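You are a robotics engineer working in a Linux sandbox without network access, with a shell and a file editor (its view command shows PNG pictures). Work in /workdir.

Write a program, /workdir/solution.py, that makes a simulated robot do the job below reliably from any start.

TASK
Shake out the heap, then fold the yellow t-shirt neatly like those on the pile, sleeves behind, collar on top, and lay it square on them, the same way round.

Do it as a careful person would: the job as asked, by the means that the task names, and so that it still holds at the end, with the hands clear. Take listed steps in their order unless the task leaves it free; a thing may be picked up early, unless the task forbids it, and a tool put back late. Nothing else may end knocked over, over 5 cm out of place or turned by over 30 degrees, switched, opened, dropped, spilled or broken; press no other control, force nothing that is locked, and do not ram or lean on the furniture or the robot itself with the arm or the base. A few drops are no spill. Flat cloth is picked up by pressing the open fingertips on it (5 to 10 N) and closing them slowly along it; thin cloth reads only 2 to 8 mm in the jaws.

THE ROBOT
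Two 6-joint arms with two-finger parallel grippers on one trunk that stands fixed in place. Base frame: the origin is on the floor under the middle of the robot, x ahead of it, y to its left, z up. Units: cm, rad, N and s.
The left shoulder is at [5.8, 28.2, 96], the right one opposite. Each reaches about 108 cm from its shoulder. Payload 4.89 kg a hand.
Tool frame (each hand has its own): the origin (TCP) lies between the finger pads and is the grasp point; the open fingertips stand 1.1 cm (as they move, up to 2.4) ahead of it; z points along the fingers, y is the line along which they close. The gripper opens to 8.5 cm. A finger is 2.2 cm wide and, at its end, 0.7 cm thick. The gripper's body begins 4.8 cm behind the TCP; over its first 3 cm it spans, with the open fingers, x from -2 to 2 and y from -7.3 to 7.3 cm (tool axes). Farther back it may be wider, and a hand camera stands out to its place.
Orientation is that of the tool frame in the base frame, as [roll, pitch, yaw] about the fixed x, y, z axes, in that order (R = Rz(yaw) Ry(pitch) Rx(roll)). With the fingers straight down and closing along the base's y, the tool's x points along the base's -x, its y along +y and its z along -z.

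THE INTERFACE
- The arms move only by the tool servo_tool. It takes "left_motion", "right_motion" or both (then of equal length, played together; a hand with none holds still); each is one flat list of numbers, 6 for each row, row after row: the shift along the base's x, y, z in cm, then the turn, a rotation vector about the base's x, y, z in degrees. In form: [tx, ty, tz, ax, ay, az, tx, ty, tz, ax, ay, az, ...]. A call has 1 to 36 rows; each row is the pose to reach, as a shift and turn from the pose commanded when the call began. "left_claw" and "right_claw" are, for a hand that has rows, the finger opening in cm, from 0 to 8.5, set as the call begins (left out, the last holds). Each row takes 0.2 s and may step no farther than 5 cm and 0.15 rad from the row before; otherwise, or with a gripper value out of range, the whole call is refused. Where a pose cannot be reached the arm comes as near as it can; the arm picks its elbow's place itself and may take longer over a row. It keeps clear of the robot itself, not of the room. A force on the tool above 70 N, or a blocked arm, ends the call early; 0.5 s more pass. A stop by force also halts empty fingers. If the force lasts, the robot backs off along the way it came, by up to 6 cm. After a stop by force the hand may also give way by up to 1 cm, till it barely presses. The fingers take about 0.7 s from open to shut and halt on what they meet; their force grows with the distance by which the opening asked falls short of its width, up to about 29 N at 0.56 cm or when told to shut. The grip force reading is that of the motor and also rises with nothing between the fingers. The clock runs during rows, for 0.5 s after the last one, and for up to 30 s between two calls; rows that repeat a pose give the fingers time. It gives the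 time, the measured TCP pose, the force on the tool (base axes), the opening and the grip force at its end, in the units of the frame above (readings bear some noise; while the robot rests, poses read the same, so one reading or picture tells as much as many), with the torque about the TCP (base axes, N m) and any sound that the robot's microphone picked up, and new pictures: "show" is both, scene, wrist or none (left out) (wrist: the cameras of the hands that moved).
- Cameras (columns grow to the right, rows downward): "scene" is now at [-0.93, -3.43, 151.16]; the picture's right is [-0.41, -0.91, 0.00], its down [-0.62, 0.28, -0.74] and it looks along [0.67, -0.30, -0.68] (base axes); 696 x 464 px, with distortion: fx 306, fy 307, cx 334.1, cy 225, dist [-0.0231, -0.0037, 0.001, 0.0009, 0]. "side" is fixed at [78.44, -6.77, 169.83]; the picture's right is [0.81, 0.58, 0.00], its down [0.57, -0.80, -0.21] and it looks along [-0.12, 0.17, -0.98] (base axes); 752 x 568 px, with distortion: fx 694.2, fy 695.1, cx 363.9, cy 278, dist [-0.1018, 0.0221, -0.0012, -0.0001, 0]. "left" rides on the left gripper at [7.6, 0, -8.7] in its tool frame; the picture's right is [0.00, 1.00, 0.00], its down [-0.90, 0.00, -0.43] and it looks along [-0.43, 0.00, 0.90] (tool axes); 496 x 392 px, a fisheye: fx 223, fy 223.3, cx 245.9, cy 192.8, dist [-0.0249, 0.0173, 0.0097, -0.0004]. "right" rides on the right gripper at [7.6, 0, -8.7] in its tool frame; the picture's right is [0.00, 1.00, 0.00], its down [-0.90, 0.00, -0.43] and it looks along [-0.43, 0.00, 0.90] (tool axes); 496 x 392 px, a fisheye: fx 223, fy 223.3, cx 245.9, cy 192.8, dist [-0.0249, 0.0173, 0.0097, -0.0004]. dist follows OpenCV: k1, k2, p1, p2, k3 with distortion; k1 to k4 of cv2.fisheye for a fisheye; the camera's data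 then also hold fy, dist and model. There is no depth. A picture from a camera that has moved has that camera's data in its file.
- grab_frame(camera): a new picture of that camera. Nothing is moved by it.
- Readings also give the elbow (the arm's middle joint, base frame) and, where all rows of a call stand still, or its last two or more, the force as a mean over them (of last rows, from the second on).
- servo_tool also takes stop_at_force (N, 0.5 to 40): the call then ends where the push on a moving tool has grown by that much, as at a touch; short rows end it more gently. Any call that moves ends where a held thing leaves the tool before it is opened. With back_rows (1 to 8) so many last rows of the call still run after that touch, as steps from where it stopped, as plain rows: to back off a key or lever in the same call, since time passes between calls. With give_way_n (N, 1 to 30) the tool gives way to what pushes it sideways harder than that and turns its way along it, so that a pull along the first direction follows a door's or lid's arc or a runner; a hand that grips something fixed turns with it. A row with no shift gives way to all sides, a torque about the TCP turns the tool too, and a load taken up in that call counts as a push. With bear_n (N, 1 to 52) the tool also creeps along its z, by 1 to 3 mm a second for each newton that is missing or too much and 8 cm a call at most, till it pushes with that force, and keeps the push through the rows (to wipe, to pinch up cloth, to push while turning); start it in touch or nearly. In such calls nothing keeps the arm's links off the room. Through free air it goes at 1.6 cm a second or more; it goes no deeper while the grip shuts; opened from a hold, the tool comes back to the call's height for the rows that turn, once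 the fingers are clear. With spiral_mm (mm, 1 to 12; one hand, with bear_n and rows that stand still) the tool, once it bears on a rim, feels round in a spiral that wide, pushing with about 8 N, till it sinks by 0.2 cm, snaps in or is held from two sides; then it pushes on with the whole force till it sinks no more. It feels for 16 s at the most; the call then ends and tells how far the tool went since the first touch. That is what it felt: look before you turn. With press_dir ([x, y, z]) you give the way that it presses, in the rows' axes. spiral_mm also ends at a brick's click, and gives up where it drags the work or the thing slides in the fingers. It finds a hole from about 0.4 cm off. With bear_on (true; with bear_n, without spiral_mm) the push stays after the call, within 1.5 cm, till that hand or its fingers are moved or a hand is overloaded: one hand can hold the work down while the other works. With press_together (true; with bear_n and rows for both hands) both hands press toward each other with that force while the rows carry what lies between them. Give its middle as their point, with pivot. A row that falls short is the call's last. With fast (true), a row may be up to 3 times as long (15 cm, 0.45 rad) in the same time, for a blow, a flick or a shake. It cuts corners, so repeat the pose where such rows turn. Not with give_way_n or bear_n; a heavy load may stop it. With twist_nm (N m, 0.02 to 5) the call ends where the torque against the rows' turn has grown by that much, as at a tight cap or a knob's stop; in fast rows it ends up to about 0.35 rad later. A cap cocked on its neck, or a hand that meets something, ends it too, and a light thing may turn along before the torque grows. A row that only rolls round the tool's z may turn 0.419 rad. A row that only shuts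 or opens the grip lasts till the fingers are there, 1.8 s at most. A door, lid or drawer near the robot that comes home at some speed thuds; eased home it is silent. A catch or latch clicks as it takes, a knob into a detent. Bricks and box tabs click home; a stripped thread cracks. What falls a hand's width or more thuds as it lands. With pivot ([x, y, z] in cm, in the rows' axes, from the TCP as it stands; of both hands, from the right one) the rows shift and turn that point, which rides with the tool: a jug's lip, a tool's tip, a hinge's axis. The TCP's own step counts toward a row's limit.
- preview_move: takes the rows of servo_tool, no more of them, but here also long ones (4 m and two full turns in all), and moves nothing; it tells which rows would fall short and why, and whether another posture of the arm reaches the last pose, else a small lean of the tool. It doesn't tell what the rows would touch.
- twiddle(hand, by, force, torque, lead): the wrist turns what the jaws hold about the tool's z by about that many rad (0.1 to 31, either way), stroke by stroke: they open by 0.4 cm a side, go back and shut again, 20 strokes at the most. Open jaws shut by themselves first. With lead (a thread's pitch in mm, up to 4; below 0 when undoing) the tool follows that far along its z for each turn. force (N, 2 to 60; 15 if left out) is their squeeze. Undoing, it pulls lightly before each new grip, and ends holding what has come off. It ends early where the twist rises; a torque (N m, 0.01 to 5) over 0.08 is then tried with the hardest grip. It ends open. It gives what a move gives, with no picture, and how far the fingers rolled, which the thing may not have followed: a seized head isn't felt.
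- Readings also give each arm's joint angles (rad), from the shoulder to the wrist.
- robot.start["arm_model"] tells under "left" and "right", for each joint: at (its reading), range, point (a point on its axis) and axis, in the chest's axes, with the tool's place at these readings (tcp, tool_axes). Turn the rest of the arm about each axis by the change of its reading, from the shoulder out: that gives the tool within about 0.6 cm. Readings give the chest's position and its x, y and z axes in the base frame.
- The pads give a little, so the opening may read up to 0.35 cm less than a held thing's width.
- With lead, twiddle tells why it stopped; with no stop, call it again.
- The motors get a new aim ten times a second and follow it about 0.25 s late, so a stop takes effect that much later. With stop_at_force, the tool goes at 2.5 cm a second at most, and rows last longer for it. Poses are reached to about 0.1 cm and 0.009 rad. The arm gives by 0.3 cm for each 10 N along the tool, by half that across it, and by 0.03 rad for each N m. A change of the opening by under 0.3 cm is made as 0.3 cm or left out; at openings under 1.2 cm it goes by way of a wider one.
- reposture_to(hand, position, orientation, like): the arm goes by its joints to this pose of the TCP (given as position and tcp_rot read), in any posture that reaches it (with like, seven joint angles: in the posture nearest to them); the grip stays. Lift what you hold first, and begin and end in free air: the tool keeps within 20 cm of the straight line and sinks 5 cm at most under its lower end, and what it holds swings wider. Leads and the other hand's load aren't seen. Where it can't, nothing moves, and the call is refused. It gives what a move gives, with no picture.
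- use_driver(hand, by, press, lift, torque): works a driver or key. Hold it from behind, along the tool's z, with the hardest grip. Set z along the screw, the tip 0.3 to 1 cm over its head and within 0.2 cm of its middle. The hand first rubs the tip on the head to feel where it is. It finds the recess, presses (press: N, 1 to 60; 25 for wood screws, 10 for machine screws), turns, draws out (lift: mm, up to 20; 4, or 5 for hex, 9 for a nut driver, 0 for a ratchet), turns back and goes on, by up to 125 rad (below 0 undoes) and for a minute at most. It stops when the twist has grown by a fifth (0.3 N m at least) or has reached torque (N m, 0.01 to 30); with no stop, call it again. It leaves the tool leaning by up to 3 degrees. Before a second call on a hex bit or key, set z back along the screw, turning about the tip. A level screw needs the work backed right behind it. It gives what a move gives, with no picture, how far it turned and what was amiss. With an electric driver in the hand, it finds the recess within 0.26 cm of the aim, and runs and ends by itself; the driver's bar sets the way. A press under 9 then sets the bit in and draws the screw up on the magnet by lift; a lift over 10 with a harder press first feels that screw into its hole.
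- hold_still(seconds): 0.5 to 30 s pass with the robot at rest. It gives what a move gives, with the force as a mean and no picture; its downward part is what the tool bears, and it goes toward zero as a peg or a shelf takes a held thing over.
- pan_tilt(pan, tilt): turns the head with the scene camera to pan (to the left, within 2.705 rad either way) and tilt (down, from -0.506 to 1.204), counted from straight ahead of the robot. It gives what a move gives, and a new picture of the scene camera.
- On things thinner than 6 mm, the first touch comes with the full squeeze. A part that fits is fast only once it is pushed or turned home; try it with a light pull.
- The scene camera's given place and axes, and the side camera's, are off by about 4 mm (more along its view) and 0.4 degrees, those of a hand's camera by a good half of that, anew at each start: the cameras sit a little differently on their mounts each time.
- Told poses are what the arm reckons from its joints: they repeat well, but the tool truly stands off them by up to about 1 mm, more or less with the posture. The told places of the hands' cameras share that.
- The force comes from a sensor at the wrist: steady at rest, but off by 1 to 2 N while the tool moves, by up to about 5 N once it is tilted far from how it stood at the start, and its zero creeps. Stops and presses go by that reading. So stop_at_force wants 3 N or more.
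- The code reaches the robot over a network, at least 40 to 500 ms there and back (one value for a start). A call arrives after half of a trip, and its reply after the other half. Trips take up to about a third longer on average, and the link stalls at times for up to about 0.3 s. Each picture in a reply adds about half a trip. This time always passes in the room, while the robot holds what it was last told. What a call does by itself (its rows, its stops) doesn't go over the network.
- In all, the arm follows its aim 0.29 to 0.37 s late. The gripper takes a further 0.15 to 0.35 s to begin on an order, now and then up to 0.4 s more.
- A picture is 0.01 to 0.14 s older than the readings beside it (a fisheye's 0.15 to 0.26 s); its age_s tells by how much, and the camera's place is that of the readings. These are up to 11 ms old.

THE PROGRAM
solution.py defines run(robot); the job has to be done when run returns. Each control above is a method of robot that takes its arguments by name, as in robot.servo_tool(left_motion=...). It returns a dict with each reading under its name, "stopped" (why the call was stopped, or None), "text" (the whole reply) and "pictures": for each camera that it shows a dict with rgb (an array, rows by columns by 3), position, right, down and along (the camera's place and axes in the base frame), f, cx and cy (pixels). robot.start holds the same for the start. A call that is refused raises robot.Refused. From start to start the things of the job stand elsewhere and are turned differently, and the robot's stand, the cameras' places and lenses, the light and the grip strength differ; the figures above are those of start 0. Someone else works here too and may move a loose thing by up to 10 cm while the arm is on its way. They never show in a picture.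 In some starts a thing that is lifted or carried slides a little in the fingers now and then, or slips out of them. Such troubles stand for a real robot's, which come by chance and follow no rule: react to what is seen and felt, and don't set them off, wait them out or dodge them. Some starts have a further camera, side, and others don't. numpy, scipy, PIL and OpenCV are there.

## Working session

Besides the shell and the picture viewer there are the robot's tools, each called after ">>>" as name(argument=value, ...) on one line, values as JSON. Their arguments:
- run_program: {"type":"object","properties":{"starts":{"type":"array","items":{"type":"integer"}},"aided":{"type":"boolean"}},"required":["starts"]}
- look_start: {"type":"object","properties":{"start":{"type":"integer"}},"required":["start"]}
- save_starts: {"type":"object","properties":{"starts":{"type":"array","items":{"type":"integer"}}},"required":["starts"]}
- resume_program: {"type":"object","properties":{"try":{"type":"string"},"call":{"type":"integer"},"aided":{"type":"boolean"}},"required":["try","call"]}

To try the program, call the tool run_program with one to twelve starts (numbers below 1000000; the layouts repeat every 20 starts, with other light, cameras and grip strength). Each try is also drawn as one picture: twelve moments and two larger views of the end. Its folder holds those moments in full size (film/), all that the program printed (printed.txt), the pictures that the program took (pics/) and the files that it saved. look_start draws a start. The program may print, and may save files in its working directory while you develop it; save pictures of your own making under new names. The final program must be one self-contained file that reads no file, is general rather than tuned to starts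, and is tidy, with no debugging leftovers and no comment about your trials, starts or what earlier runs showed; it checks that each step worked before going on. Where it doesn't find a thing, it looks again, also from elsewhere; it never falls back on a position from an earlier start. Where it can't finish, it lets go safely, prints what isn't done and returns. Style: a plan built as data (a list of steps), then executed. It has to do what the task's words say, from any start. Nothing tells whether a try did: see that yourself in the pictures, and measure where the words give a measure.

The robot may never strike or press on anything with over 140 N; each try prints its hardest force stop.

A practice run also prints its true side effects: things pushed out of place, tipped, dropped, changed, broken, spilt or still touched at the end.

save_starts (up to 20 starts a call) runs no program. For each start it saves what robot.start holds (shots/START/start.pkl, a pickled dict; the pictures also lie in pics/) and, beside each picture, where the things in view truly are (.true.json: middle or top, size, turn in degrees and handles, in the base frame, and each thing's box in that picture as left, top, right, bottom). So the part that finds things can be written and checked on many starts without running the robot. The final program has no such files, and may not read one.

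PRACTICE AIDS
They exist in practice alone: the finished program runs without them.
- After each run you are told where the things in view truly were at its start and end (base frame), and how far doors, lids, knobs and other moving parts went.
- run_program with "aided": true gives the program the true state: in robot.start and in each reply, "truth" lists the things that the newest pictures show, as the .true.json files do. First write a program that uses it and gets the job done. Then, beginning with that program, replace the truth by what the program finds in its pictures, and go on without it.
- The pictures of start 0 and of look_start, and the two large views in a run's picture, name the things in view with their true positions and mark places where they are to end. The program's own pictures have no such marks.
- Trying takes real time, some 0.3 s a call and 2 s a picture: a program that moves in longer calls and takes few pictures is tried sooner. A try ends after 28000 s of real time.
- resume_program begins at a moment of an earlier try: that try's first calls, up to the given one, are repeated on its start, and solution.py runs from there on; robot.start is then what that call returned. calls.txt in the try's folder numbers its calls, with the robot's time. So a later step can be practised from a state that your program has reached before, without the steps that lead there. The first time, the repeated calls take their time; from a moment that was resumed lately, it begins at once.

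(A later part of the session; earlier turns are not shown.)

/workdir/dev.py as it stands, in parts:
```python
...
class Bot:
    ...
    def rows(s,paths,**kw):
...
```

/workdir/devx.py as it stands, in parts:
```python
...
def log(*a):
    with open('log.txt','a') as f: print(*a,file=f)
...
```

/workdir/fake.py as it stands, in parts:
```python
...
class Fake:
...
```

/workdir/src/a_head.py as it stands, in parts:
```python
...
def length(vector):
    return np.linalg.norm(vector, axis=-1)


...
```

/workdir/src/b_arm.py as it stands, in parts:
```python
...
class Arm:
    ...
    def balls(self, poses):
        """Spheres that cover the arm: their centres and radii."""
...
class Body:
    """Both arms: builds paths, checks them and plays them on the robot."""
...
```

```bash
cd /workdir; cat > tmp/rows.py <<'E'
# python3 tmp/rows.py out.png run_prefix start... : one row of look pictures per start
import sys,glob,cv2,numpy as np
out,pre=sys.argv[1:3]; W=int(sys.argv[3]); rows=[]
for k in sys.argv[4:]:
    fs=sorted(glob.glob(f'/workdir/runs/{pre}_start{k}/[0-9][0-9]_*.png')); ims=[]
    for f in fs:
        im=cv2.imread(f)
        if 'look' in f:
            t=im[:40,:150].copy(); im=im[52:-52,52:-52].copy(); im[:18,:150]=t[:18]; im[18:40,:24]=t[18:40,:24]
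        ims.append(cv2.resize(im,(W,W),interpolation=cv2.INTER_AREA))
    rows.append(ims)
n=max(map(len,rows)); n=min(n,1800//W)
R=[]
for r in rows:
    for i in range(0,len(r),n): q=r[i:i+n]; R.append(np.hstack(q+[np.zeros((W,W,3),np.uint8)]*(n-len(q))))
cv2.imwrite(out,np.vstack(R))
E
python3 tmp/rows.py tmp/a.png 009 200 200 221 242 263 284 305;python3 tmp/rows.py tmp/b.png 009 200 207 228 249 271 292 317; for k in 200 221 242 263 284 305; do echo == $k; grep -E "^(LOOK|STEP|RECOVER|PILE|variant)" runs/009_start$k/log.txt | cut -c1-260 | sed 's/pinch.*centre/centre/'; done
```

```text
== 200
variant (0.2, 0, 5) 3.0
LOOK 01_look area 304 print None yaw None size 0.0 flat False
STEP A pts [[72.3, -9.1]] marks [[0.0, 0.0]] centre [47. 37.] angle 10 side 1.0 span 0.0
LOOK 02_look area 565 print None yaw None size 0.0 flat False
STEP B pts [[45.6, 78.8], [49.0, 34.9]] marks [[-25, 34], [25, 34]] centre [81. 41.] angle 68 side 1.0 span 50.0
LOOK 03_look area 992 print None yaw None size 0.0 flat False
STEP B pts [[59.1, 61.0], [70.9, 19.6]] marks [[-17, 34], [17, 34]] centre [67. 51.] angle 90 side 1.0 span 34.0
LOOK 04_look area 1106 print None yaw None size 0.0 flat False
STEP B pts [[36.6, 59.3], [69.7, 26.7]] marks [[-17, 34], [17, 34]] centre [67. 51.] angle 90 side 1.0 span 34.0
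LOOK 05_look area 1270 print None yaw None size 0.0 flat False
STEP C pts [[37.3, 33.9], [67.4, 27.2]] marks [[15.8, 1.7], [24.0, 35.0]] centre [33. 55.] angle 90 side -1.0 span 34.3
== 221
variant (0.8, 90, 4) 3.0
LOOK 01_look area 301 print None yaw None size 0.0 flat False
STEP A pts [[68.8, -11.9]] marks [[0.0, 0.0]] centre [53. 33.] angle 10 side 1.0 span 0.0
LOOK 02_look area 612 print None yaw None size 0.0 flat False
STEP B pts [[52.4, 74.3], [55.5, 30.6]] marks [[-25, 34], [25, 34]] centre [77. 43.] angle 75 side 1.0 span 50.0
LOOK 03_look area 1110 print None yaw None size 0.0 flat False
STEP C pts [[47.6, 31.7], [70.1, 18.8]] marks [[15.8, 1.7], [24.0, 35.0]] centre [35. 53.] angle 90 side -1.0 span 34.3
LOOK 04_look area 1447 print [51.86528368 47.53340647] yaw -79.43652986368032 size 41.7 flat False [[17.4, 19.6], 2.2] [[12.8, 24.3], 2.8]
STEP C pts [[34.6, 70.0], [32.6, 39.3]] marks [[15.8, 1.7], [24.0, 35.0]] centre [35. 53.] angle 90 side -1.0 span 34.3
RECOVER a move fell short
LOOK 05_look area 1450 print [51.93888066 47.50614666] yaw -79.45208883088425 size 41.8 flat False [[18.3, 18.9], 2.2] [[12.0, 25.1], 2.7]
STEP C pts [[34.6, 70.0], [32.8, 39.2]] marks [[15.8, 1.7], [24.0, 35.0]] centre [35. 53.] angle 90 side -1.0 span 34.3
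RECOVER a move fell short
LOOK 06_look area 1447 print [51.92133337 47.52693133] yaw -79.05790075785528 size 41.7 flat False [[17.0, 20.0], 2.3] [[13.2, 23.7], 2.5]
STEP B pts [[34.1, 70.5], [32.7, 38.6]] marks [[-17, 34], [17, 34]] centre [75. 47.] angle 75 side 1.0 span 34.0
LOOK 07_look area 1356 print None yaw None size 0.0 flat False
STEP B pts [[39.1, 45.1], [76.8, 30.8]] marks [[-17, 34], [17, 34]] centre [73. 47.] angle 82 side 1.0 span 34.0
LOOK 08_look area 1244 print None yaw None size 0.0 flat False
STEP C pts [[43.1, 35.1], [68.5, 24.1]] marks [[15.8, 1.7], [24.0, 35.0]] centre [35. 53.] angle 90 side -1.0 span 34.3
LOOK 09_look area 1606 print [51.22451715 49.56548995] yaw -78.60068472900629 size 48.6 flat True [[13.2, 18.2], 6.3] [[18.2, 21.7], 4.9]
STEP D pts [[34.5, 71.7], [47.0, 31.5]] marks [[10.0, 0.8], [9.0, 42.8]] centre [69.  5.] angle 90 side -1.0 span 42.0
LOOK 10_look area 1508 print [ 7.91851464e+01 -3.48279226e-02] yaw -91.14383973427508 size 49.9 flat True [[15.2, 8.8], 0.5] [[15.3, 23.9], 5.8]
== 242
variant (1.1, 0, 3.5) -4.0
LOOK 01_look area 323 print [76.43429584  0.11836921] yaw None size 0.0 flat False
STEP A pts [[66.0, 2.8]] marks [[0.0, 0.0]] centre [67. 20.] angle 0 side 1.0 span 0.0
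LOOK 02_look area 613 print None yaw None size 0.0 flat False
STEP B pts [[79.0, 58.5], [66.3, 19.5]] marks [[-25, 34], [25, 34]] centre [73. 46.] angle 75 side 1.0 span 50.0
LOOK 03_look area 1365 print None yaw None size 0.0 flat False
STEP B pts [[38.6, 47.2], [62.5, 23.6]] marks [[-17, 34], [17, 34]] centre [95.  4.] angle 90 side 1.0 span 34.0
LOOK 04_look area 1498 print [79.14013806  7.66736693] yaw 105.26055492290158 size 44.0 flat False [[15.7, 21.8], 1.1] [[13.7, 20.5], 4.7]
STEP C pts [[70.6, -17.4], [59.4, 13.9]] marks [[-15.8, 1.7], [-24.0, 35.0]] centre [57. 16.] angle 105 side -1.0 span 34.3
LOOK 05_look area 1633 print [70.1197526  24.14902556] yaw 100.63025662739105 size 47.6 flat True [[16.1, 23.8], 5.3] [[15.5, 17.5], 2.1]
STEP D pts [[65.0, -1.1], [58.2, 38.6]] marks [[-10.0, 2.4], [-9.0, 42.6]] centre [63. 10.] angle 75 side -1.0 span 40.2
LOOK 06_look area 1399 print [71.96001222 11.63999862] yaw 76.7785054899254 size 49.4 flat True [[15.2, 24.9], 5.6] [[9.8, 9.8], 0.2]
STEP E pts [[76.3, -13.9], [85.0, 27.2]] marks [[9.6, 3.0], [8.1, 45.0]] centre [80.  7.] angle 78 side 1.0 span 42.0
LOOK 07_look area 971 print [72.86724682 11.86666938] yaw 78.1023838602307 size 50.2 flat True [[10.4, 8.6], 0.3] [[10.1, 10.3], 0.4]
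PILE [40.6 12.1] -1.8 [21.2 23.1] [33.27334398 12.90020444] top 77.39000000000001
STEP F pts [[63.4, 10.5], [80.2, 6.6]] marks [[-8.6, 0.0], [8.6, 0.0]] centre [30. 12.] angle 88 side -1.0 span 17.2
PILE [40.5 11.6] -1.8 [27.7 24.9] [33.8607311  11.70813387] top 77.39000000000001
== 263
variant (0.2, 0, 5) -4.0
LOOK 01_look area 299 print None yaw None size 0.0 flat False
STEP A pts [[70.3, -9.8]] marks [[0.0, 0.0]] centre [49. 37.] angle 10 side 1.0 span 0.0
LOOK 02_look area 454 print None yaw None size 0.0 flat False
STEP B pts [[51.5, 74.5], [50.6, 34.3]] marks [[-25, 34], [25, 34]] centre [71. 47.] angle 82 side 1.0 span 50.0
LOOK 03_look area 681 print None yaw None size 0.0 flat False
STEP B pts [[73.8, 70.4], [67.7, 21.7]] marks [[-25, 34], [25, 34]] centre [71. 47.] angle 82 side 1.0 span 50.0
LOOK 04_look area 793 print None yaw None size 0.0 flat False
STEP B pts [[46.7, 56.4], [67.0, 20.2]] marks [[-17, 34], [17, 34]] centre [71. 51.] angle 82 side 1.0 span 34.0
LOOK 05_look area 1065 print None yaw None size 0.0 flat False
STEP A pts [[68.4, 27.8]] marks [[0.0, 0.0]] centre [51. 37.] angle 0 side 1.0 span 0.0
LOOK 06_look area 732 print None yaw None size 0.0 flat False
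STEP B pts [[59.4, 83.4], [50.7, 35.1]] marks [[-25, 34], [25, 34]] centre [75. 47.] angle 75 side 1.0 span 50.0
LOOK 07_look area 1164 print None yaw None size 0.0 flat False
STEP B pts [[47.4, 63.4], [68.1, 21.1]] marks [[-17, 34], [17, 34]] centre [71. 51.] angle 82 side 1.0 span 34.0
LOOK 08_look area 1254 print None yaw None size 0.0 flat False
STEP C pts [[40.7, 34.8], [69.3, 27.8]] marks [[15.8, 1.7], [24.0, 35.0]] centre [31. 55.] angle 90 side -1.0 span 34.3
RECOVER a move fell short
== 284
variant (0.8, 90, 4) -4.0
LOOK 01_look area 309 print None yaw None size 0.0 flat False
STEP A pts [[68.3, -15.9]] marks [[0.0, 0.0]] centre [80.  6.] angle 20 side 1.0 span 0.0
LOOK 02_look area 557 print None yaw None size 0.0 flat False
STEP B pts [[77.4, 46.3], [82.8, 3.2]] marks [[-25, 34], [25, 34]] centre [68. 46.] angle 90 side 1.0 span 50.0
LOOK 03_look area 1098 print None yaw None size 0.0 flat False
STEP C pts [[41.6, 56.7], [44.4, 26.3]] marks [[-15.8, 1.7], [15.8, 1.7]] centre [40. 56.] angle 52 side -1.0 span 31.6
LOOK 04_look area 1678 print [57.13878489 41.48673708] yaw -38.5188785136603 size 47.6 flat True [[16.1, 20.7], 4.8] [[17.7, 20.3], 1.9]
STEP D pts [[32.9, 47.2], [65.1, 24.2]] marks [[10.0, 2.8], [9.0, 42.4]] centre [62.  4.] angle 105 side -1.0 span 39.6
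LOOK 05_look area 1380 print [72.66613759  2.03551523] yaw -76.84766000198852 size 49.0 flat True [[11.8, 9.9], 0.3] [[16.9, 20.7], 3.1]
STEP E pts [[76.9, 26.4], [85.2, -13.8]] marks [[-8.7, 3.8], [-8.1, 44.8]] centre [80.  6.] angle 102 side 1.0 span 41.0
LOOK 06_look area 958 print [73.76563736  1.81406774] yaw -76.44759896258716 size 50.2 flat True [[12.7, 9.7], 0.4] [[7.7, 8.7], 0.4]
STEP D pts [[59.0, 24.6], [68.2, -17.4]] marks [[10.0, 2.4], [9.0, 45.4]] centre [60. -4.] angle 90 side -1.0 span 43.0
LOOK 07_look area 1378 print [68.86905909 -7.52402762] yaw -87.86667991843167 size 49.8 flat True [[11.1, 9.8], 0.4] [[16.4, 21.2], 4.3]
STEP E pts [[79.3, 15.3], [77.2, -26.5]] marks [[-9.0, 3.8], [-8.1, 45.6]] centre [78. -6.] angle 87 side 1.0 span 41.8
LOOK 08_look area 949 print [70.12716265 -7.39678368] yaw -91.20980248720612 size 50.1 flat True [[12.7, 9.0], 0.3] [[7.9, 8.8], 0.4]
STEP D pts [[78.9, 17.0], [76.3, -27.3]] marks [[-6.8, 1.8], [-7.8, 46.2]] centre [86.  6.] angle 105 side 1.0 span 44.4
LOOK 09_look area 1286 print [80.64944551  1.5735004 ] yaw -72.60214123597788 size 50.0 flat True [[15.1, 22.1], 8.3] [[10.1, 7.7], 0.3]
STEP E pts [[66.4, 19.7], [76.8, -18.7]] marks [[7.3, 4.4], [9.2, 44.2]] centre [72.  1.] angle 105 side -1.0 span 39.8
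LOOK 10_look area 872 print [80.8482011   0.62857879] yaw -71.0865945200972 size 51.1 flat False [[6.4, 10.4], 0.8] [[10.5, 7.1], 0.5]
STEP C pts [[80.4, 28.2], [67.1, 23.1]] marks [[-15.8, 1.7], [15.8, 1.7]] centre [40. 56.] angle 52 side -1.0 span 31.6
LOOK 11_look area 1339 print [58.15082332 40.58020571] yaw -34.82184412825818 size 47.4 flat True [[9.3, 17.4], 2.5] [[12.9, 20.8], 2.6]
== 305
variant (1.1, 0, 3.5) 3.0
LOOK 01_look area 307 print None yaw None size 0.0 flat False
STEP A pts [[66.3, 5.5]] marks [[0.0, 0.0]] centre [82.  6.] angle 10 side 1.0 span 0.0
LOOK 02_look area 632 print None yaw None size 0.0 flat False
STEP B pts [[90.6, 43.6], [82.6, 4.3]] marks [[-25, 34], [25, 34]] centre [74. 46.] angle 75 side 1.0 span 50.0
LOOK 03_look area 1257 print None yaw None size 0.0 flat False
STEP C pts [[44.1, 33.2], [70.2, 23.0]] marks [[15.8, 1.7], [24.0, 35.0]] centre [60. 12.] angle 75 side -1.0 span 34.3
LOOK 04_look area 1530 print [75.99431251  5.01121833] yaw -86.79286398846828 size 47.5 flat False [[11.5, 23.1], 8.5] [[17.6, 18.3], 8.2]
STEP C pts [[65.9, 31.2], [54.1, -2.9]] marks [[15.8, 1.7], [24.0, 35.0]] centre [60. 12.] angle 75 side -1.0 span 34.3
LOOK 05_look area 1565 print [75.54329709  6.20485036] yaw -85.32446411185997 size 48.3 flat False [[11.5, 23.6], 8.4] [[18.2, 17.6], 8.7]
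STEP C pts [[64.7, 31.3], [53.3, -4.0]] marks [[15.8, 1.7], [24.0, 35.0]] centre [60. 12.] angle 75 side -1.0 span 34.3
LOOK 06_look area 1589 print [75.96400873  7.03565045] yaw -81.68278801481448 size 48.5 flat True [[11.0, 24.8], 8.0] [[18.0, 18.1], 8.3]
STEP D pts [[82.0, 30.3], [86.4, -7.9]] marks [[-9.6, 4.8], [-7.8, 43.2]] centre [90. 10.] angle 90 side 1.0 span 38.4
LOOK 07_look area 1272 print [84.18255245  7.08472212] yaw -88.28522207871913 size 49.4 flat False [[17.9, 20.0], 6.2] [[7.9, 9.4], 1.2]
STEP B pts [[65.7, 26.7], [78.1, -13.8]] marks [[-17, 34], [17, 34]] centre [70. 52.] angle 82 side 1.0 span 34.0
LOOK 08_look area 1299 print None yaw None size 0.0 flat False
STEP B pts [[72.9, 75.5], [67.7, 28.8]] marks [[-17, 34], [17, 34]] centre [70. 52.] angle 82 side 1.0 span 34.0
LOOK 09_look area 1286 print None yaw None size 0.0 flat False
```

View /workdir/tmp/a.png

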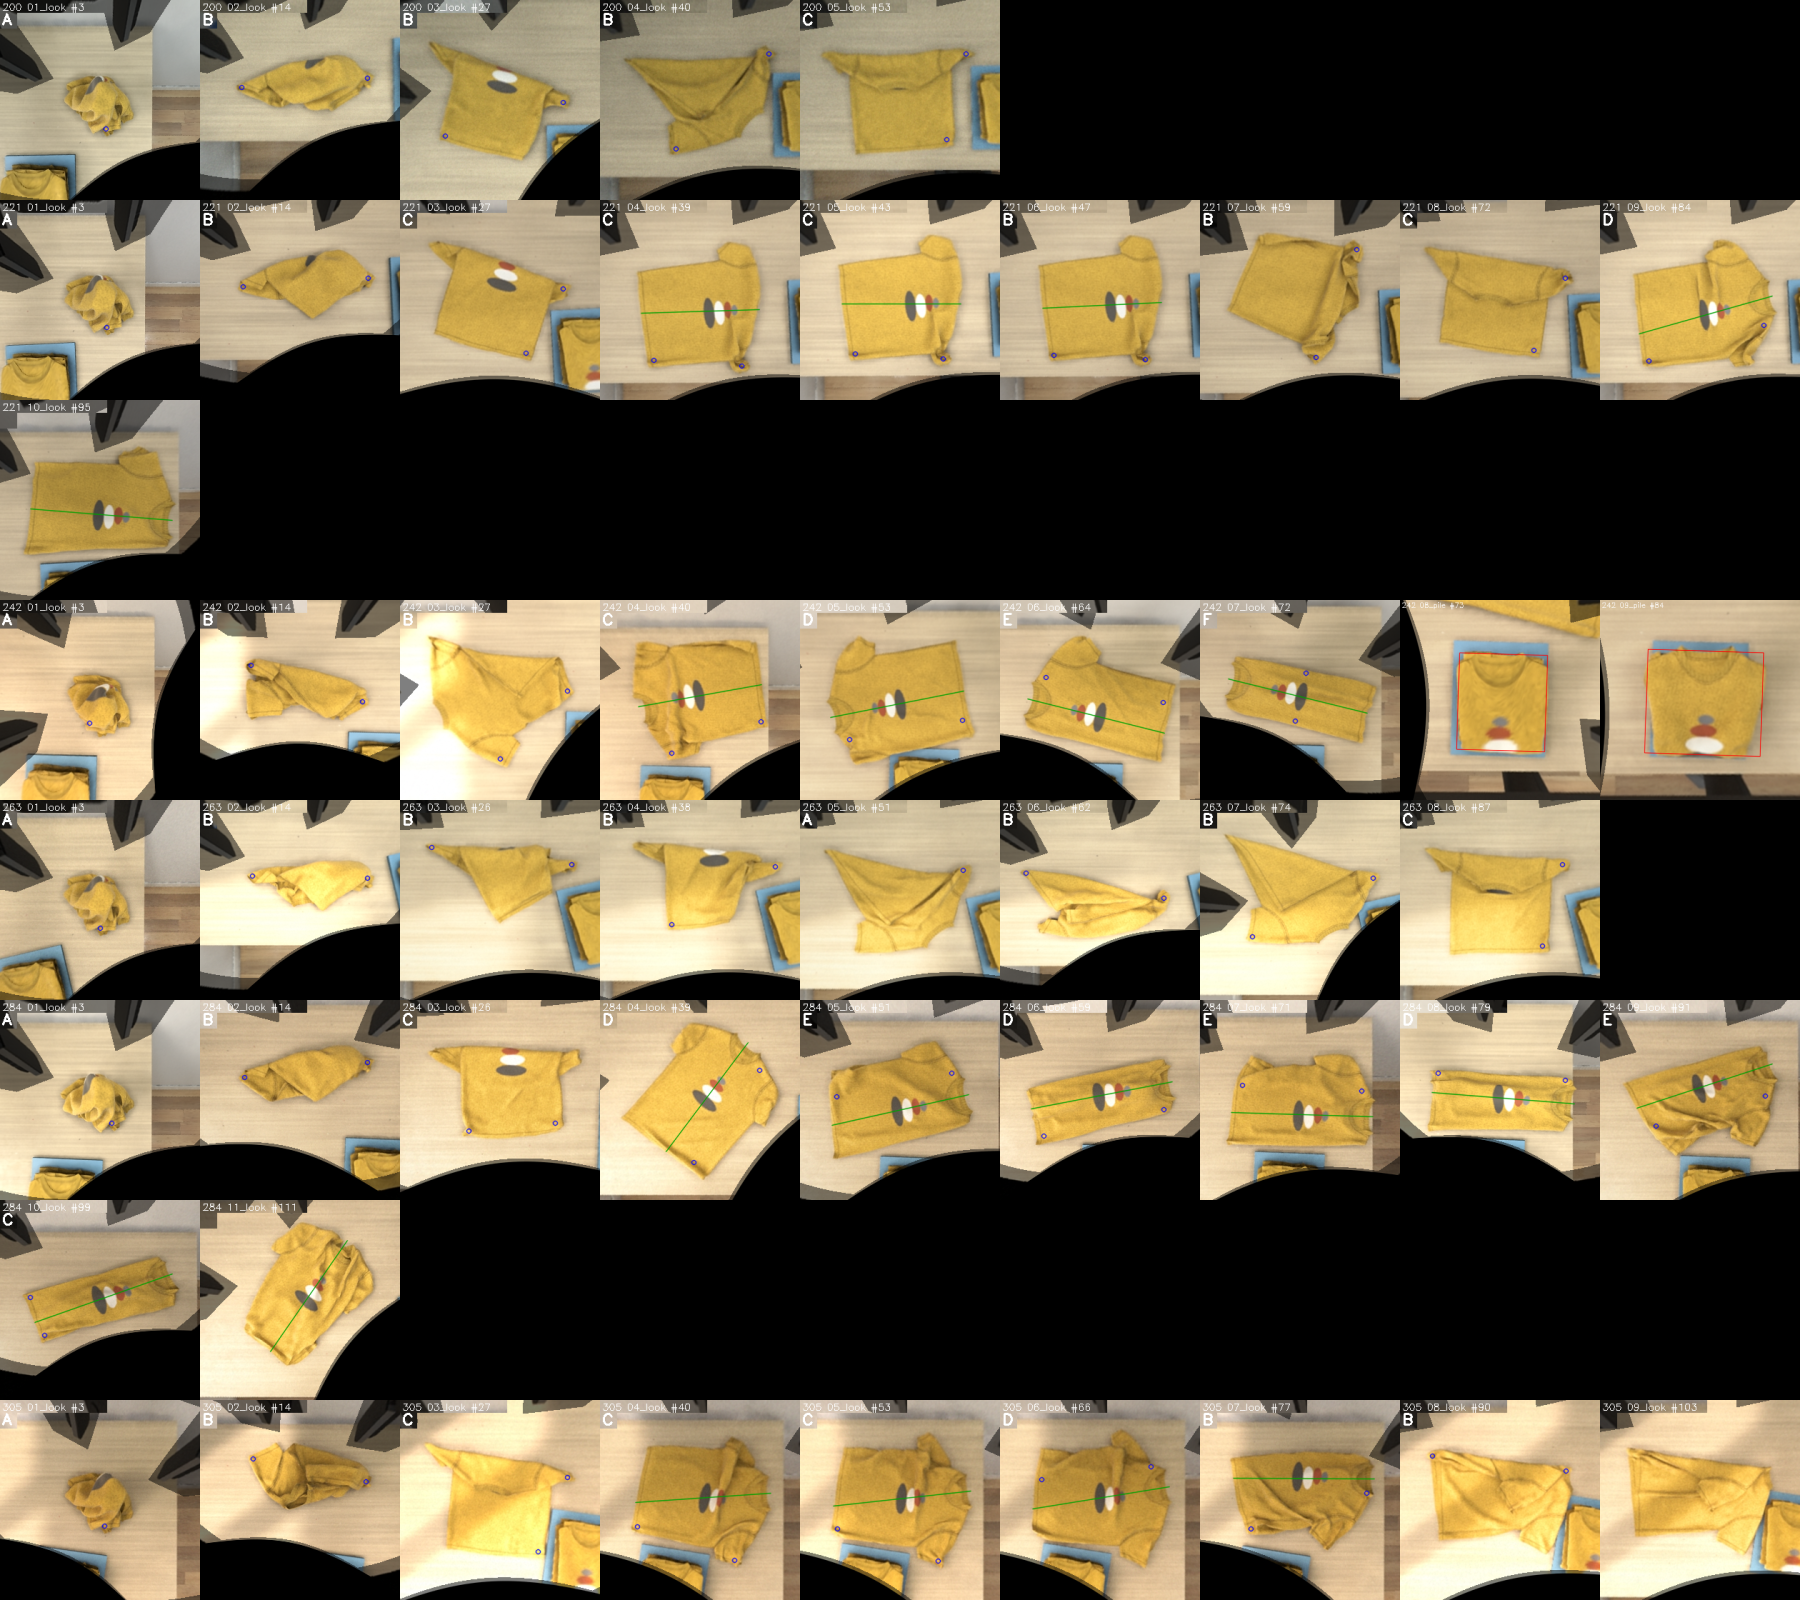

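View /workdir/tmp/b.png

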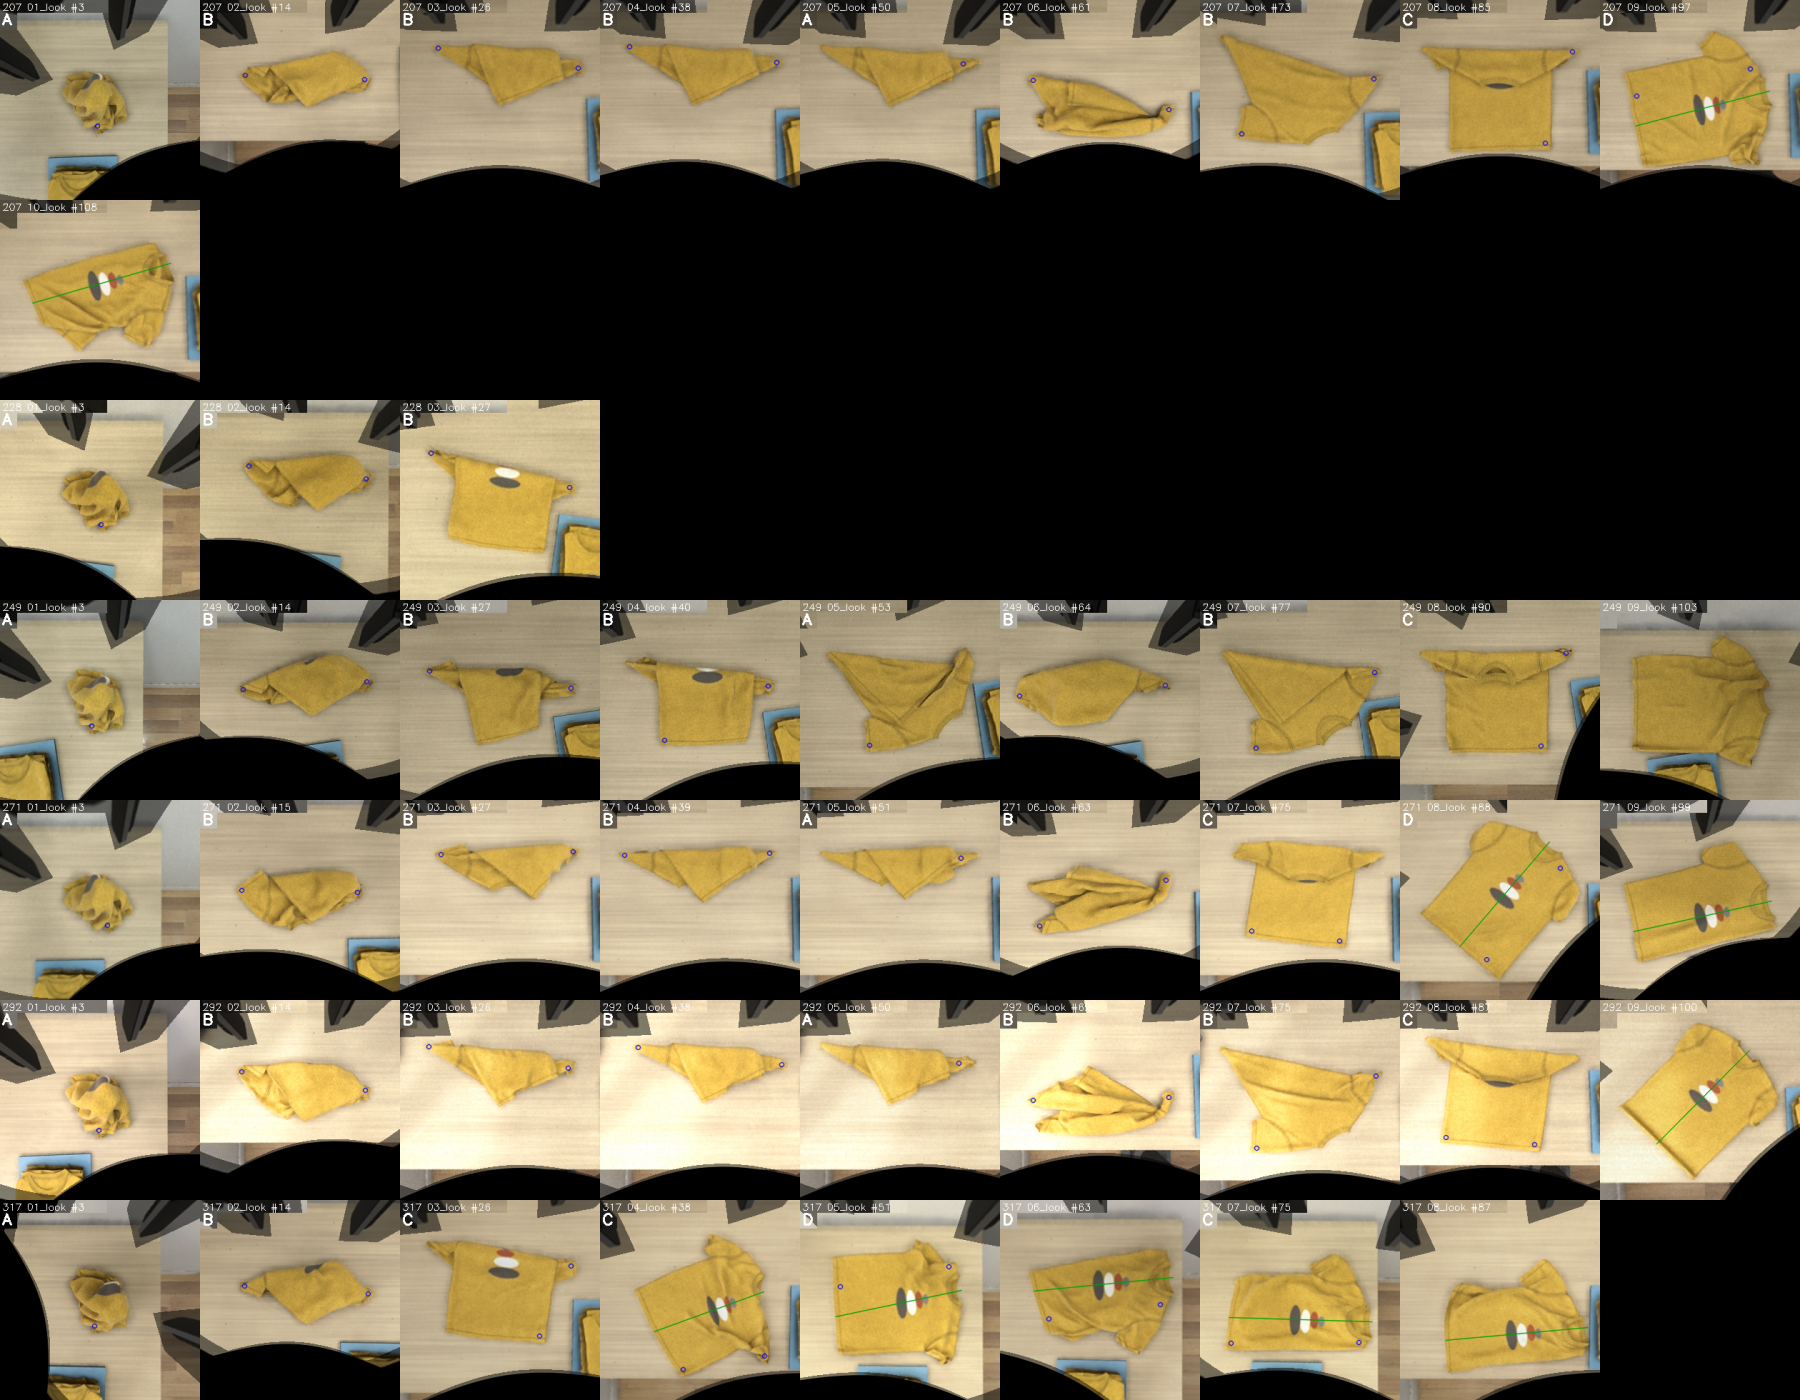

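```bash
cd /workdir; for k in 200 228 263; do echo == $k; grep -v "own \[" runs/009_start$k/log.txt | grep -B4 -A3 -m1 -E "RECOVER|Traceback" | cut -c1-420; done; echo; grep -v "own \[" runs/009_start221/log.txt | grep -B3 -m1 -E "RECOVER" | cut -c1-520; grep -E "^#(59|60|72|73) " runs/009_start284/log.txt runs/009_start242/log.txt | cut -c1-120; ls runs/009_start242 runs/009_start242/film
```

```text
== 200
#62 servo 19 {} c0.0 w1988 t199.9  |l [32.7, 74.7, 77.6] (-89, 0, 0) F[0.3, -3.1, 0.0] w0.35 |r [32.8, 35.3, 77.6] (90, -3, 4) F[1.3, 3.2, 0.4] w0.35
#63 servo 1 {'left_claw': 4.0} c0.0 w2004 t201.4  |l [32.8, 74.8, 77.6] (-89, 0, 0) F[0.0, -0.1, 0.0] w3.98 |r [32.8, 35.2, 77.6] (90, -3, 4) F[0.8, -0.1, 0.3] w3.98
#64 servo 2 {} c0.0 w2012 t202.5  |l [32.8, 74.8, 86.6] (-89, 0, 0) F[0.2, 0.1, -0.6] w3.98 |r [32.8, 35.2, 85.4] (90, -3, 4) F[0.1, 0.4, -0.5] w3.98 right hand out of reach, approached as far as the arm can: row 2 (row 2: the arm would meet the other arm; short by 1.3 cm and 0.0 rad)
#65 servo 21 {'left_claw': 8.5, 'show': 'wrist'} c0.0 w2018 t204.3  |l [32.8, 74.8, 87.6] (-89, 0, 0) F[-0.1, 0.4, -0.2] w8.5 |r [32.9, 35.2, 85.4] (90, -3, 4) F[0.3, 0.4, -0.3] w8.5 right hand out of reach, approached as far as the arm can: row 1 (row 1: the arm would meet the other arm; short by 2.3 cm and 0.0 rad)
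Traceback (most recent call last):
  File "<string>", line 41, in run
  File "core.py", line 1341, in work
    shirt = self.eyes.find_shirt(outline)
== 228
#31 servo 6 {'bear_n': 6.7, 'left_claw': 0.0} c0.0 w998 t90.4  |l [82.1, 75.3, 76.5] (56, 0, 0) F[-3.4, 2.1, 5.8] w0.41 |r [70.4, 26.5, 76.6] (111, -7, 18) F[-2.2, 1.4, 7.6] w0.48
#32 servo 21 {} c0.0 w1068 t95.5  |l [51.1, 83.7, 126.2] (61, 0, 0) F[-0.1, -0.4, -0.4] w0.41 |r [44.5, 33.8, 126.0] (118, 13, 26) F[0.3, 0.1, -0.4] w0.44
#33 servo 2 {'stop_at_force': 3.5} c0.0 w1080 t96.7  |l [51.2, 84.2, 126.1] (61, 0, 0) F[-0.6, -0.7, -0.2] w0.41 |r [44.5, 33.4, 126.1] (118, 13, 26) F[0.1, 1.1, -0.3] w0.44
#34 servo 11 {'fast': True} c0.0 w1097 t97.9  |l [41.1, 85.5, 120.2] (61, 0, 0) F[-0.2, -0.5, -0.3] w0.41 |r [33.6, 34.8, 119.6] (118, 13, 26) F[0.1, 0.2, 0.5] w0.44 left hand out of reach, approached as far as the arm can: row 2 (row 2: the arm would meet the other arm; short by 2.0 cm and 0.0 rad) right hand out of reach, approached as far as the arm can: row 2 (row 2: the arm would meet the other arm; short by 1.2
RECOVER a move fell short
#35 servo 1 {} c0.0 w1120 t99.4  |r [33.6, 34.8, 119.6] (118, 13, 26) F[0.8, -0.1, 0.5] w4.05
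#36 servo 2 {} c0.0 w1130 t100.3  |r [33.6, 34.8, 119.6] (118, 13, 26) F[0.5, 0.0, 0.3] w4.05 right hand out of reach, approached as far as the arm can: row 1 (row 1: the arm would meet the other arm; short by 4.5 cm and 0.0 rad)
Traceback (most recent call last):
== 263
#95 servo 6 {} c0.1 w2802 t288.7  |l [69.8, 73.5, 120.4] (-90, 0, 0) F[-0.1, -0.9, -0.2] w0.4 |r [69.7, 35.6, 120.4] (89, 34, 41) F[2.2, 2.8, -3.0] w0.52
#96 servo 19 {} c0.0 w2848 t293.3  |l [30.6, 73.5, 77.6] (-90, 0, 0) F[-0.2, -2.8, -0.2] w0.4 |r [30.5, 35.8, 77.7] (89, -11, 3) F[0.4, 3.3, -0.1] w0.48
#97 servo 1 {'left_claw': 4.0} c0.0 w2862 t294.8  |l [30.6, 73.6, 77.6] (-90, 0, 0) F[-0.3, 0.0, 0.3] w4.0 |r [30.6, 35.7, 77.7] (90, -11, 3) F[-0.1, 0.1, -0.3] w4.0
#98 servo 2 {} c0.0 w2870 t295.8  |l [30.6, 73.5, 82.1] (-90, 0, 0) F[-0.4, -0.2, 0.2] w4.0 |r [30.6, 35.6, 81.6] (90, -11, 3) F[0.4, 0.1, -0.2] w4.0 right hand out of reach, approached as far as the arm can: row 1 (row 1: the arm would meet the other arm; short by 0.6 cm and 0.0 rad)
RECOVER a move fell short
#99 servo 1 {'left_claw': 4.0} c0.0 w2877 t296.8  |l [30.6, 73.5, 82.1] (-90, 0, 0) F[0.0, -0.1, -0.1] w4.0 |r [30.6, 35.7, 81.6] (90, -11, 3) F[0.0, 0.2, -0.5] w4.0
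#100 servo 2 {} c0.0 w2879 t297.7  |l [30.6, 73.6, 86.6] (-90, 0, 0) F[-0.5, -0.3, -0.2] w4.0 |r [30.6, 35.6, 81.6] (90, -11, 3) F[0.7, 0.3, -0.4] w4.0 right hand out of reach, approached as far as the arm can: row 1 (row 1: the arm would meet the other arm; short by 4.5 cm and 0.0 rad)
Traceback (most recent call last):

LOOK 04_look area 1447 print [51.86528368 47.53340647] yaw -79.43652986368032 size 41.7 flat False [[17.4, 19.6], 2.2] [[12.8, 24.3], 2.8]
STEP C pts [[34.6, 70.0], [32.6, 39.3]] marks [[15.8, 1.7], [24.0, 35.0]] pinch {'left': [35.0, 70.0, 77.0, 86.0, 0.0, 0.0], 'right': [33.0, 39.0, 77.0, 94.0, -1.0, 20.0]} centre [35. 53.] angle 90 side -1.0 span 34.3
#40 servo 22 {'left_claw': 4.0, 'show': 'wrist'} c2.2 w1442 t135.8  |l [35.2, 69.6, 88.6] (84, 0, 0) F[-0.1, -0.2, 0.5] w4.0 |r [33.6, 36.1, 88.4] (90, -1, 19) F[1.0, -0.2, 1.4] w4.04 left hand out of reach, approached as far as the arm can: row 20 (row 20: the arm would meet the other arm; short by 1.1 cm and 0.035 rad) right hand out of reach, approached as far as the arm can: row 20 (row 20: the arm would meet the other arm; short by 2.9 cm and 0.052 rad)
RECOVER a move fell short
runs/009_start284/log.txt:#59 servo 16 {'left_claw': 8.5, 'show': 'wrist'} c0.0 w1624 t179.7  |l [79.0, 9.9, 99.6] (15, 
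runs/009_start284/log.txt:#60 servo 16 {'left_claw': 3.0, 'show': 'wrist'} c0.5 w1630 t184.2  |l [59.0, 24.6, 85.5] (-78
runs/009_start284/log.txt:#72 servo 16 {'left_claw': 3.0, 'show': 'wrist'} c0.3 w2005 t216.5  |l [79.3, 15.3, 85.5] (-91
runs/009_start284/log.txt:#73 servo 3 {} c0.0 w2011 t217.9  |l [79.4, 15.3, 76.6] (-91, 0, 0) F[-0.3, 0.1, 4.7] w3.08 |r
runs/009_start242/log.txt:#59 servo 7 {'stop_at_force': 3.5} c0.0 w1644 t194.6 stopped in row 7 (right hand): the force 
runs/009_start242/log.txt:#60 servo 6 {} c0.0 w1662 t196.8  |l [97.0, 23.9, 111.4] (-103, 23, -4) F[-1.7, -2.2, 0.6] w0.
runs/009_start242/log.txt:#72 servo 13 {'left_claw': 8.5, 'show': 'wrist'} c0.0 w1920 t230.3  |l [78.0, 5.1, 99.6] (-27,
runs/009_start242/log.txt:#73 servo 9 {'left_claw': 8.5, 'show': 'wrist'} c0.1 w1925 t233.3  |l [47.1, 7.8, 101.4] (-84,
runs/009_start242:
01_look.pkl
01_look.png
02_look.pkl
02_look.png
03_look.pkl
03_look.png
04_look.pkl
04_look.png
05_look.pkl
05_look.png
06_look.pkl
06_look.png
07_look.pkl
07_look.png
08_pile.pkl
08_pile.png
09_pile.pkl
09_pile.png
calls.txt
core.py
film
film.png
log.txt
pics
printed.txt
solution.py

runs/009_start242/film:
00_0s.png
01_24s.png
02_40s.png
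03_58s.png
04_79s.png
05_103s.png
06_114s.png
07_139s.png
08_167s.png
09_202s.png
10_240s.png
11_272s.png
```

View /workdir/runs/009_start242/film.png

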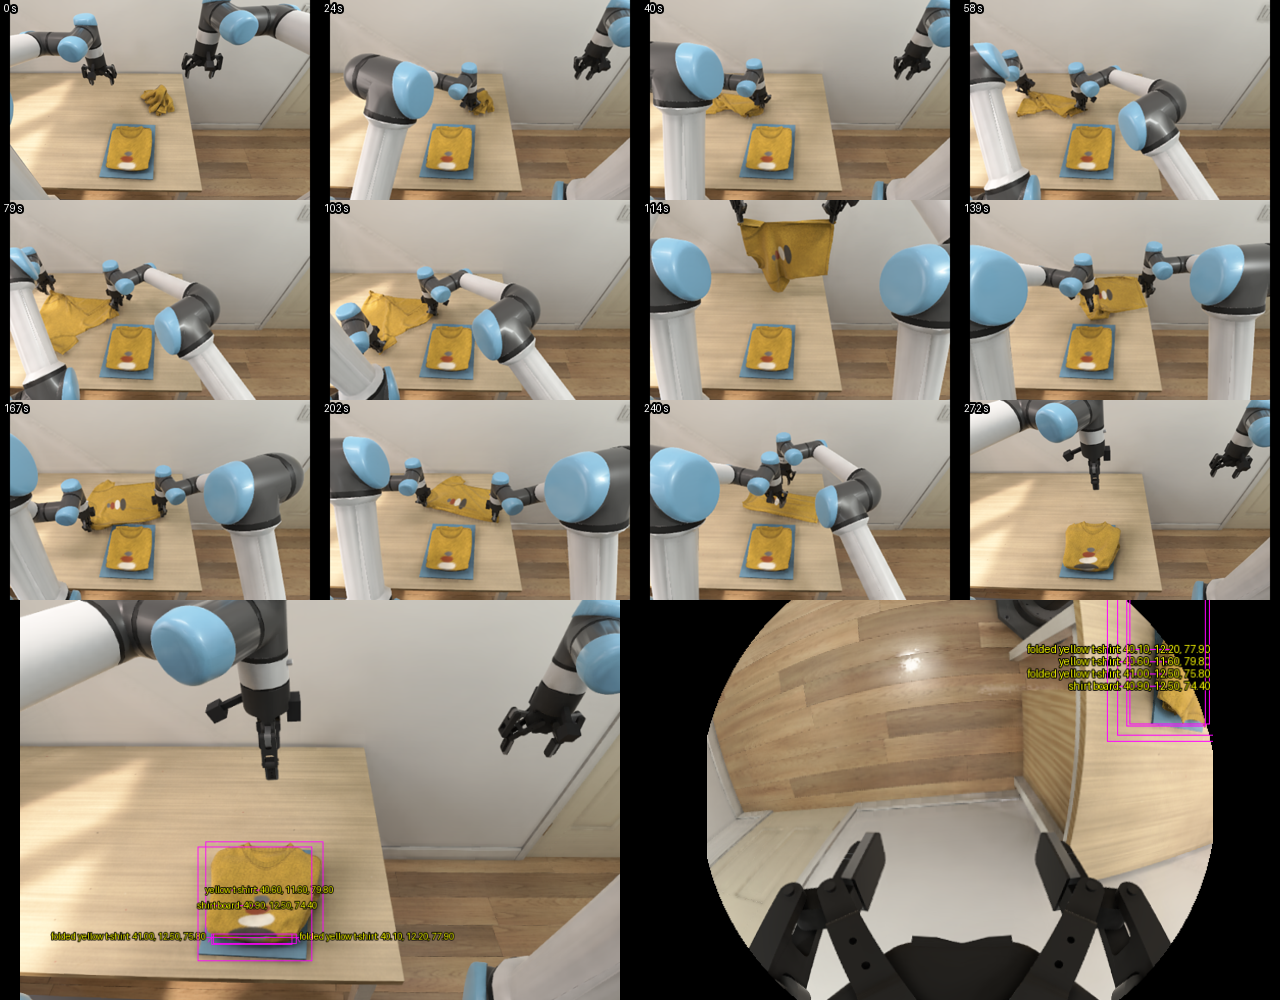

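```bash
cd /workdir; cat > tmp/col.py <<'E'
import os,glob,sys,re
os.chdir('/workdir/tmp'); exec(open('/workdir/devx.py').read())
sys.path.insert(0,'/workdir'); from fake import Fake
names=['up%d'%k for k in range(8)]+['base','knee','elb6']+['fore%d'%k for k in range(8)]+['hinge','hi','inner','io','h26','h20','h15','h10','cab','cam','f1','f2','t1','t2']
def show(k,L,R):
    b=Body(Fake(k)); L,R=np.array(L,float),np.array(R,float)
    (a,ar),(c,cr)=b.arms['left'].balls(L),b.arms['right'].balls(R)
    d=length(a[:,None]-c)-ar[:,None]-cr-2.5; o=np.argsort(d.ravel())[:4]
    print(k,L,R,[(names[i//len(cr)],names[i%len(cr)],round(d.ravel()[i],1)) for i in o])
for f in sorted(glob.glob('/workdir/runs/0*/log.txt')):
    for l in open(f):
        if 'meet the other' in l:
            m=re.findall(r'\|(.) \[(.*?)\] \((.*?)\)',l)
            if len(m)==2 and all(x[2].count(',')==2 for x in m): show(int(f.split('start')[1].split('/')[0]),*[eval(x[1]+','+x[2]) for x in m])
E
python3 tmp/col.py; grep -l "meet the other" runs/0*/log.txt; grep -h "short" runs/009*/log.txt | grep -v "meet the other" | grep -v RECOVER | cut -c1-400 | head
```

```text
200 [ 31.6  74.5 119.9 -71.    0.    0. ] [ 30.8  27.6 119.4  22.  -11.   13. ] [('up6', 'cam', np.float64(1.3)), ('knee', 'cam', np.float64(1.3)), ('up7', 'cam', np.float64(1.6)), ('up5', 'cam', np.float64(2.3))]
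200 [ 32.8  74.8  86.6 -89.    0.    0. ] [32.8 35.2 85.4 90.  -3.   4. ] [('up0', 'f1', np.float64(-1.3)), ('up0', 'h10', np.float64(0.9)), ('up0', 'h15', np.float64(1.1)), ('up1', 'h15', np.float64(2.1))]
200 [ 32.8  74.8  87.6 -89.    0.    0. ] [32.9 35.2 85.4 90.  -3.   4. ] [('up0', 'f1', np.float64(-1.2)), ('up0', 'h10', np.float64(1.0)), ('up0', 'h15', np.float64(1.2)), ('up1', 'h15', np.float64(2.3))]
221 [35.2 69.6 88.6 84.   0.   0. ] [33.6 36.1 88.4 90.  -1.  19. ] [('up0', 'f1', np.float64(-0.8)), ('up0', 'h10', np.float64(2.1)), ('up1', 'f1', np.float64(3.0)), ('up0', 'h15', np.float64(3.0))]
221 [35.5 69.2 89.1 82.   0.   0. ] [33.5 36.7 88.2 91.  -1.  14. ] [('up0', 'f1', np.float64(-1.0)), ('up0', 'h10', np.float64(1.8)), ('up0', 'h15', np.float64(2.6)), ('up1', 'f1', np.float64(2.9))]
228 [ 41.1  85.5 120.2  61.    0.    0. ] [ 33.6  34.8 119.6 118.   13.   26. ] [('knee', 'cab', np.float64(0.0)), ('up7', 'cab', np.float64(0.4)), ('up6', 'cab', np.float64(1.1)), ('knee', 'h15', np.float64(2.0))]
263 [ 30.6  73.5  82.1 -90.    0.    0. ] [ 30.6  35.6  81.6  90.  -11.    3. ] [('up0', 'f1', np.float64(-0.8)), ('up0', 'h15', np.float64(0.2)), ('up0', 'h10', np.float64(0.6)), ('up0', 'cab', np.float64(2.0))]
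263 [ 30.6  73.6  86.6 -90.    0.    0. ] [ 30.6  35.6  81.6  90.  -11.    3. ] [('up0', 'f1', np.float64(-0.8)), ('up0', 'h15', np.float64(0.2)), ('up0', 'h10', np.float64(0.6)), ('up0', 'cab', np.float64(2.0))]
runs/005_start100/log.txt
runs/005_start101/log.txt
runs/005_start102/log.txt
runs/005_start104/log.txt
runs/005_start123/log.txt
runs/005_start137/log.txt
runs/006_start111/log.txt
runs/009_start200/log.txt
runs/009_start221/log.txt
runs/009_start228/log.txt
runs/009_start263/log.txt
    raise Setback("a move fell short")
<run_path>.Setback: a move fell short
    raise Setback("a move fell short")
<run_path>.Setback: a move fell short
    raise Setback("a move fell short")
<run_path>.Setback: a move fell short
    raise Setback("a move fell short")
<run_path>.Setback: a move fell short
    raise Setback("a move fell short")
<run_path>.Setback: a move fell short
```

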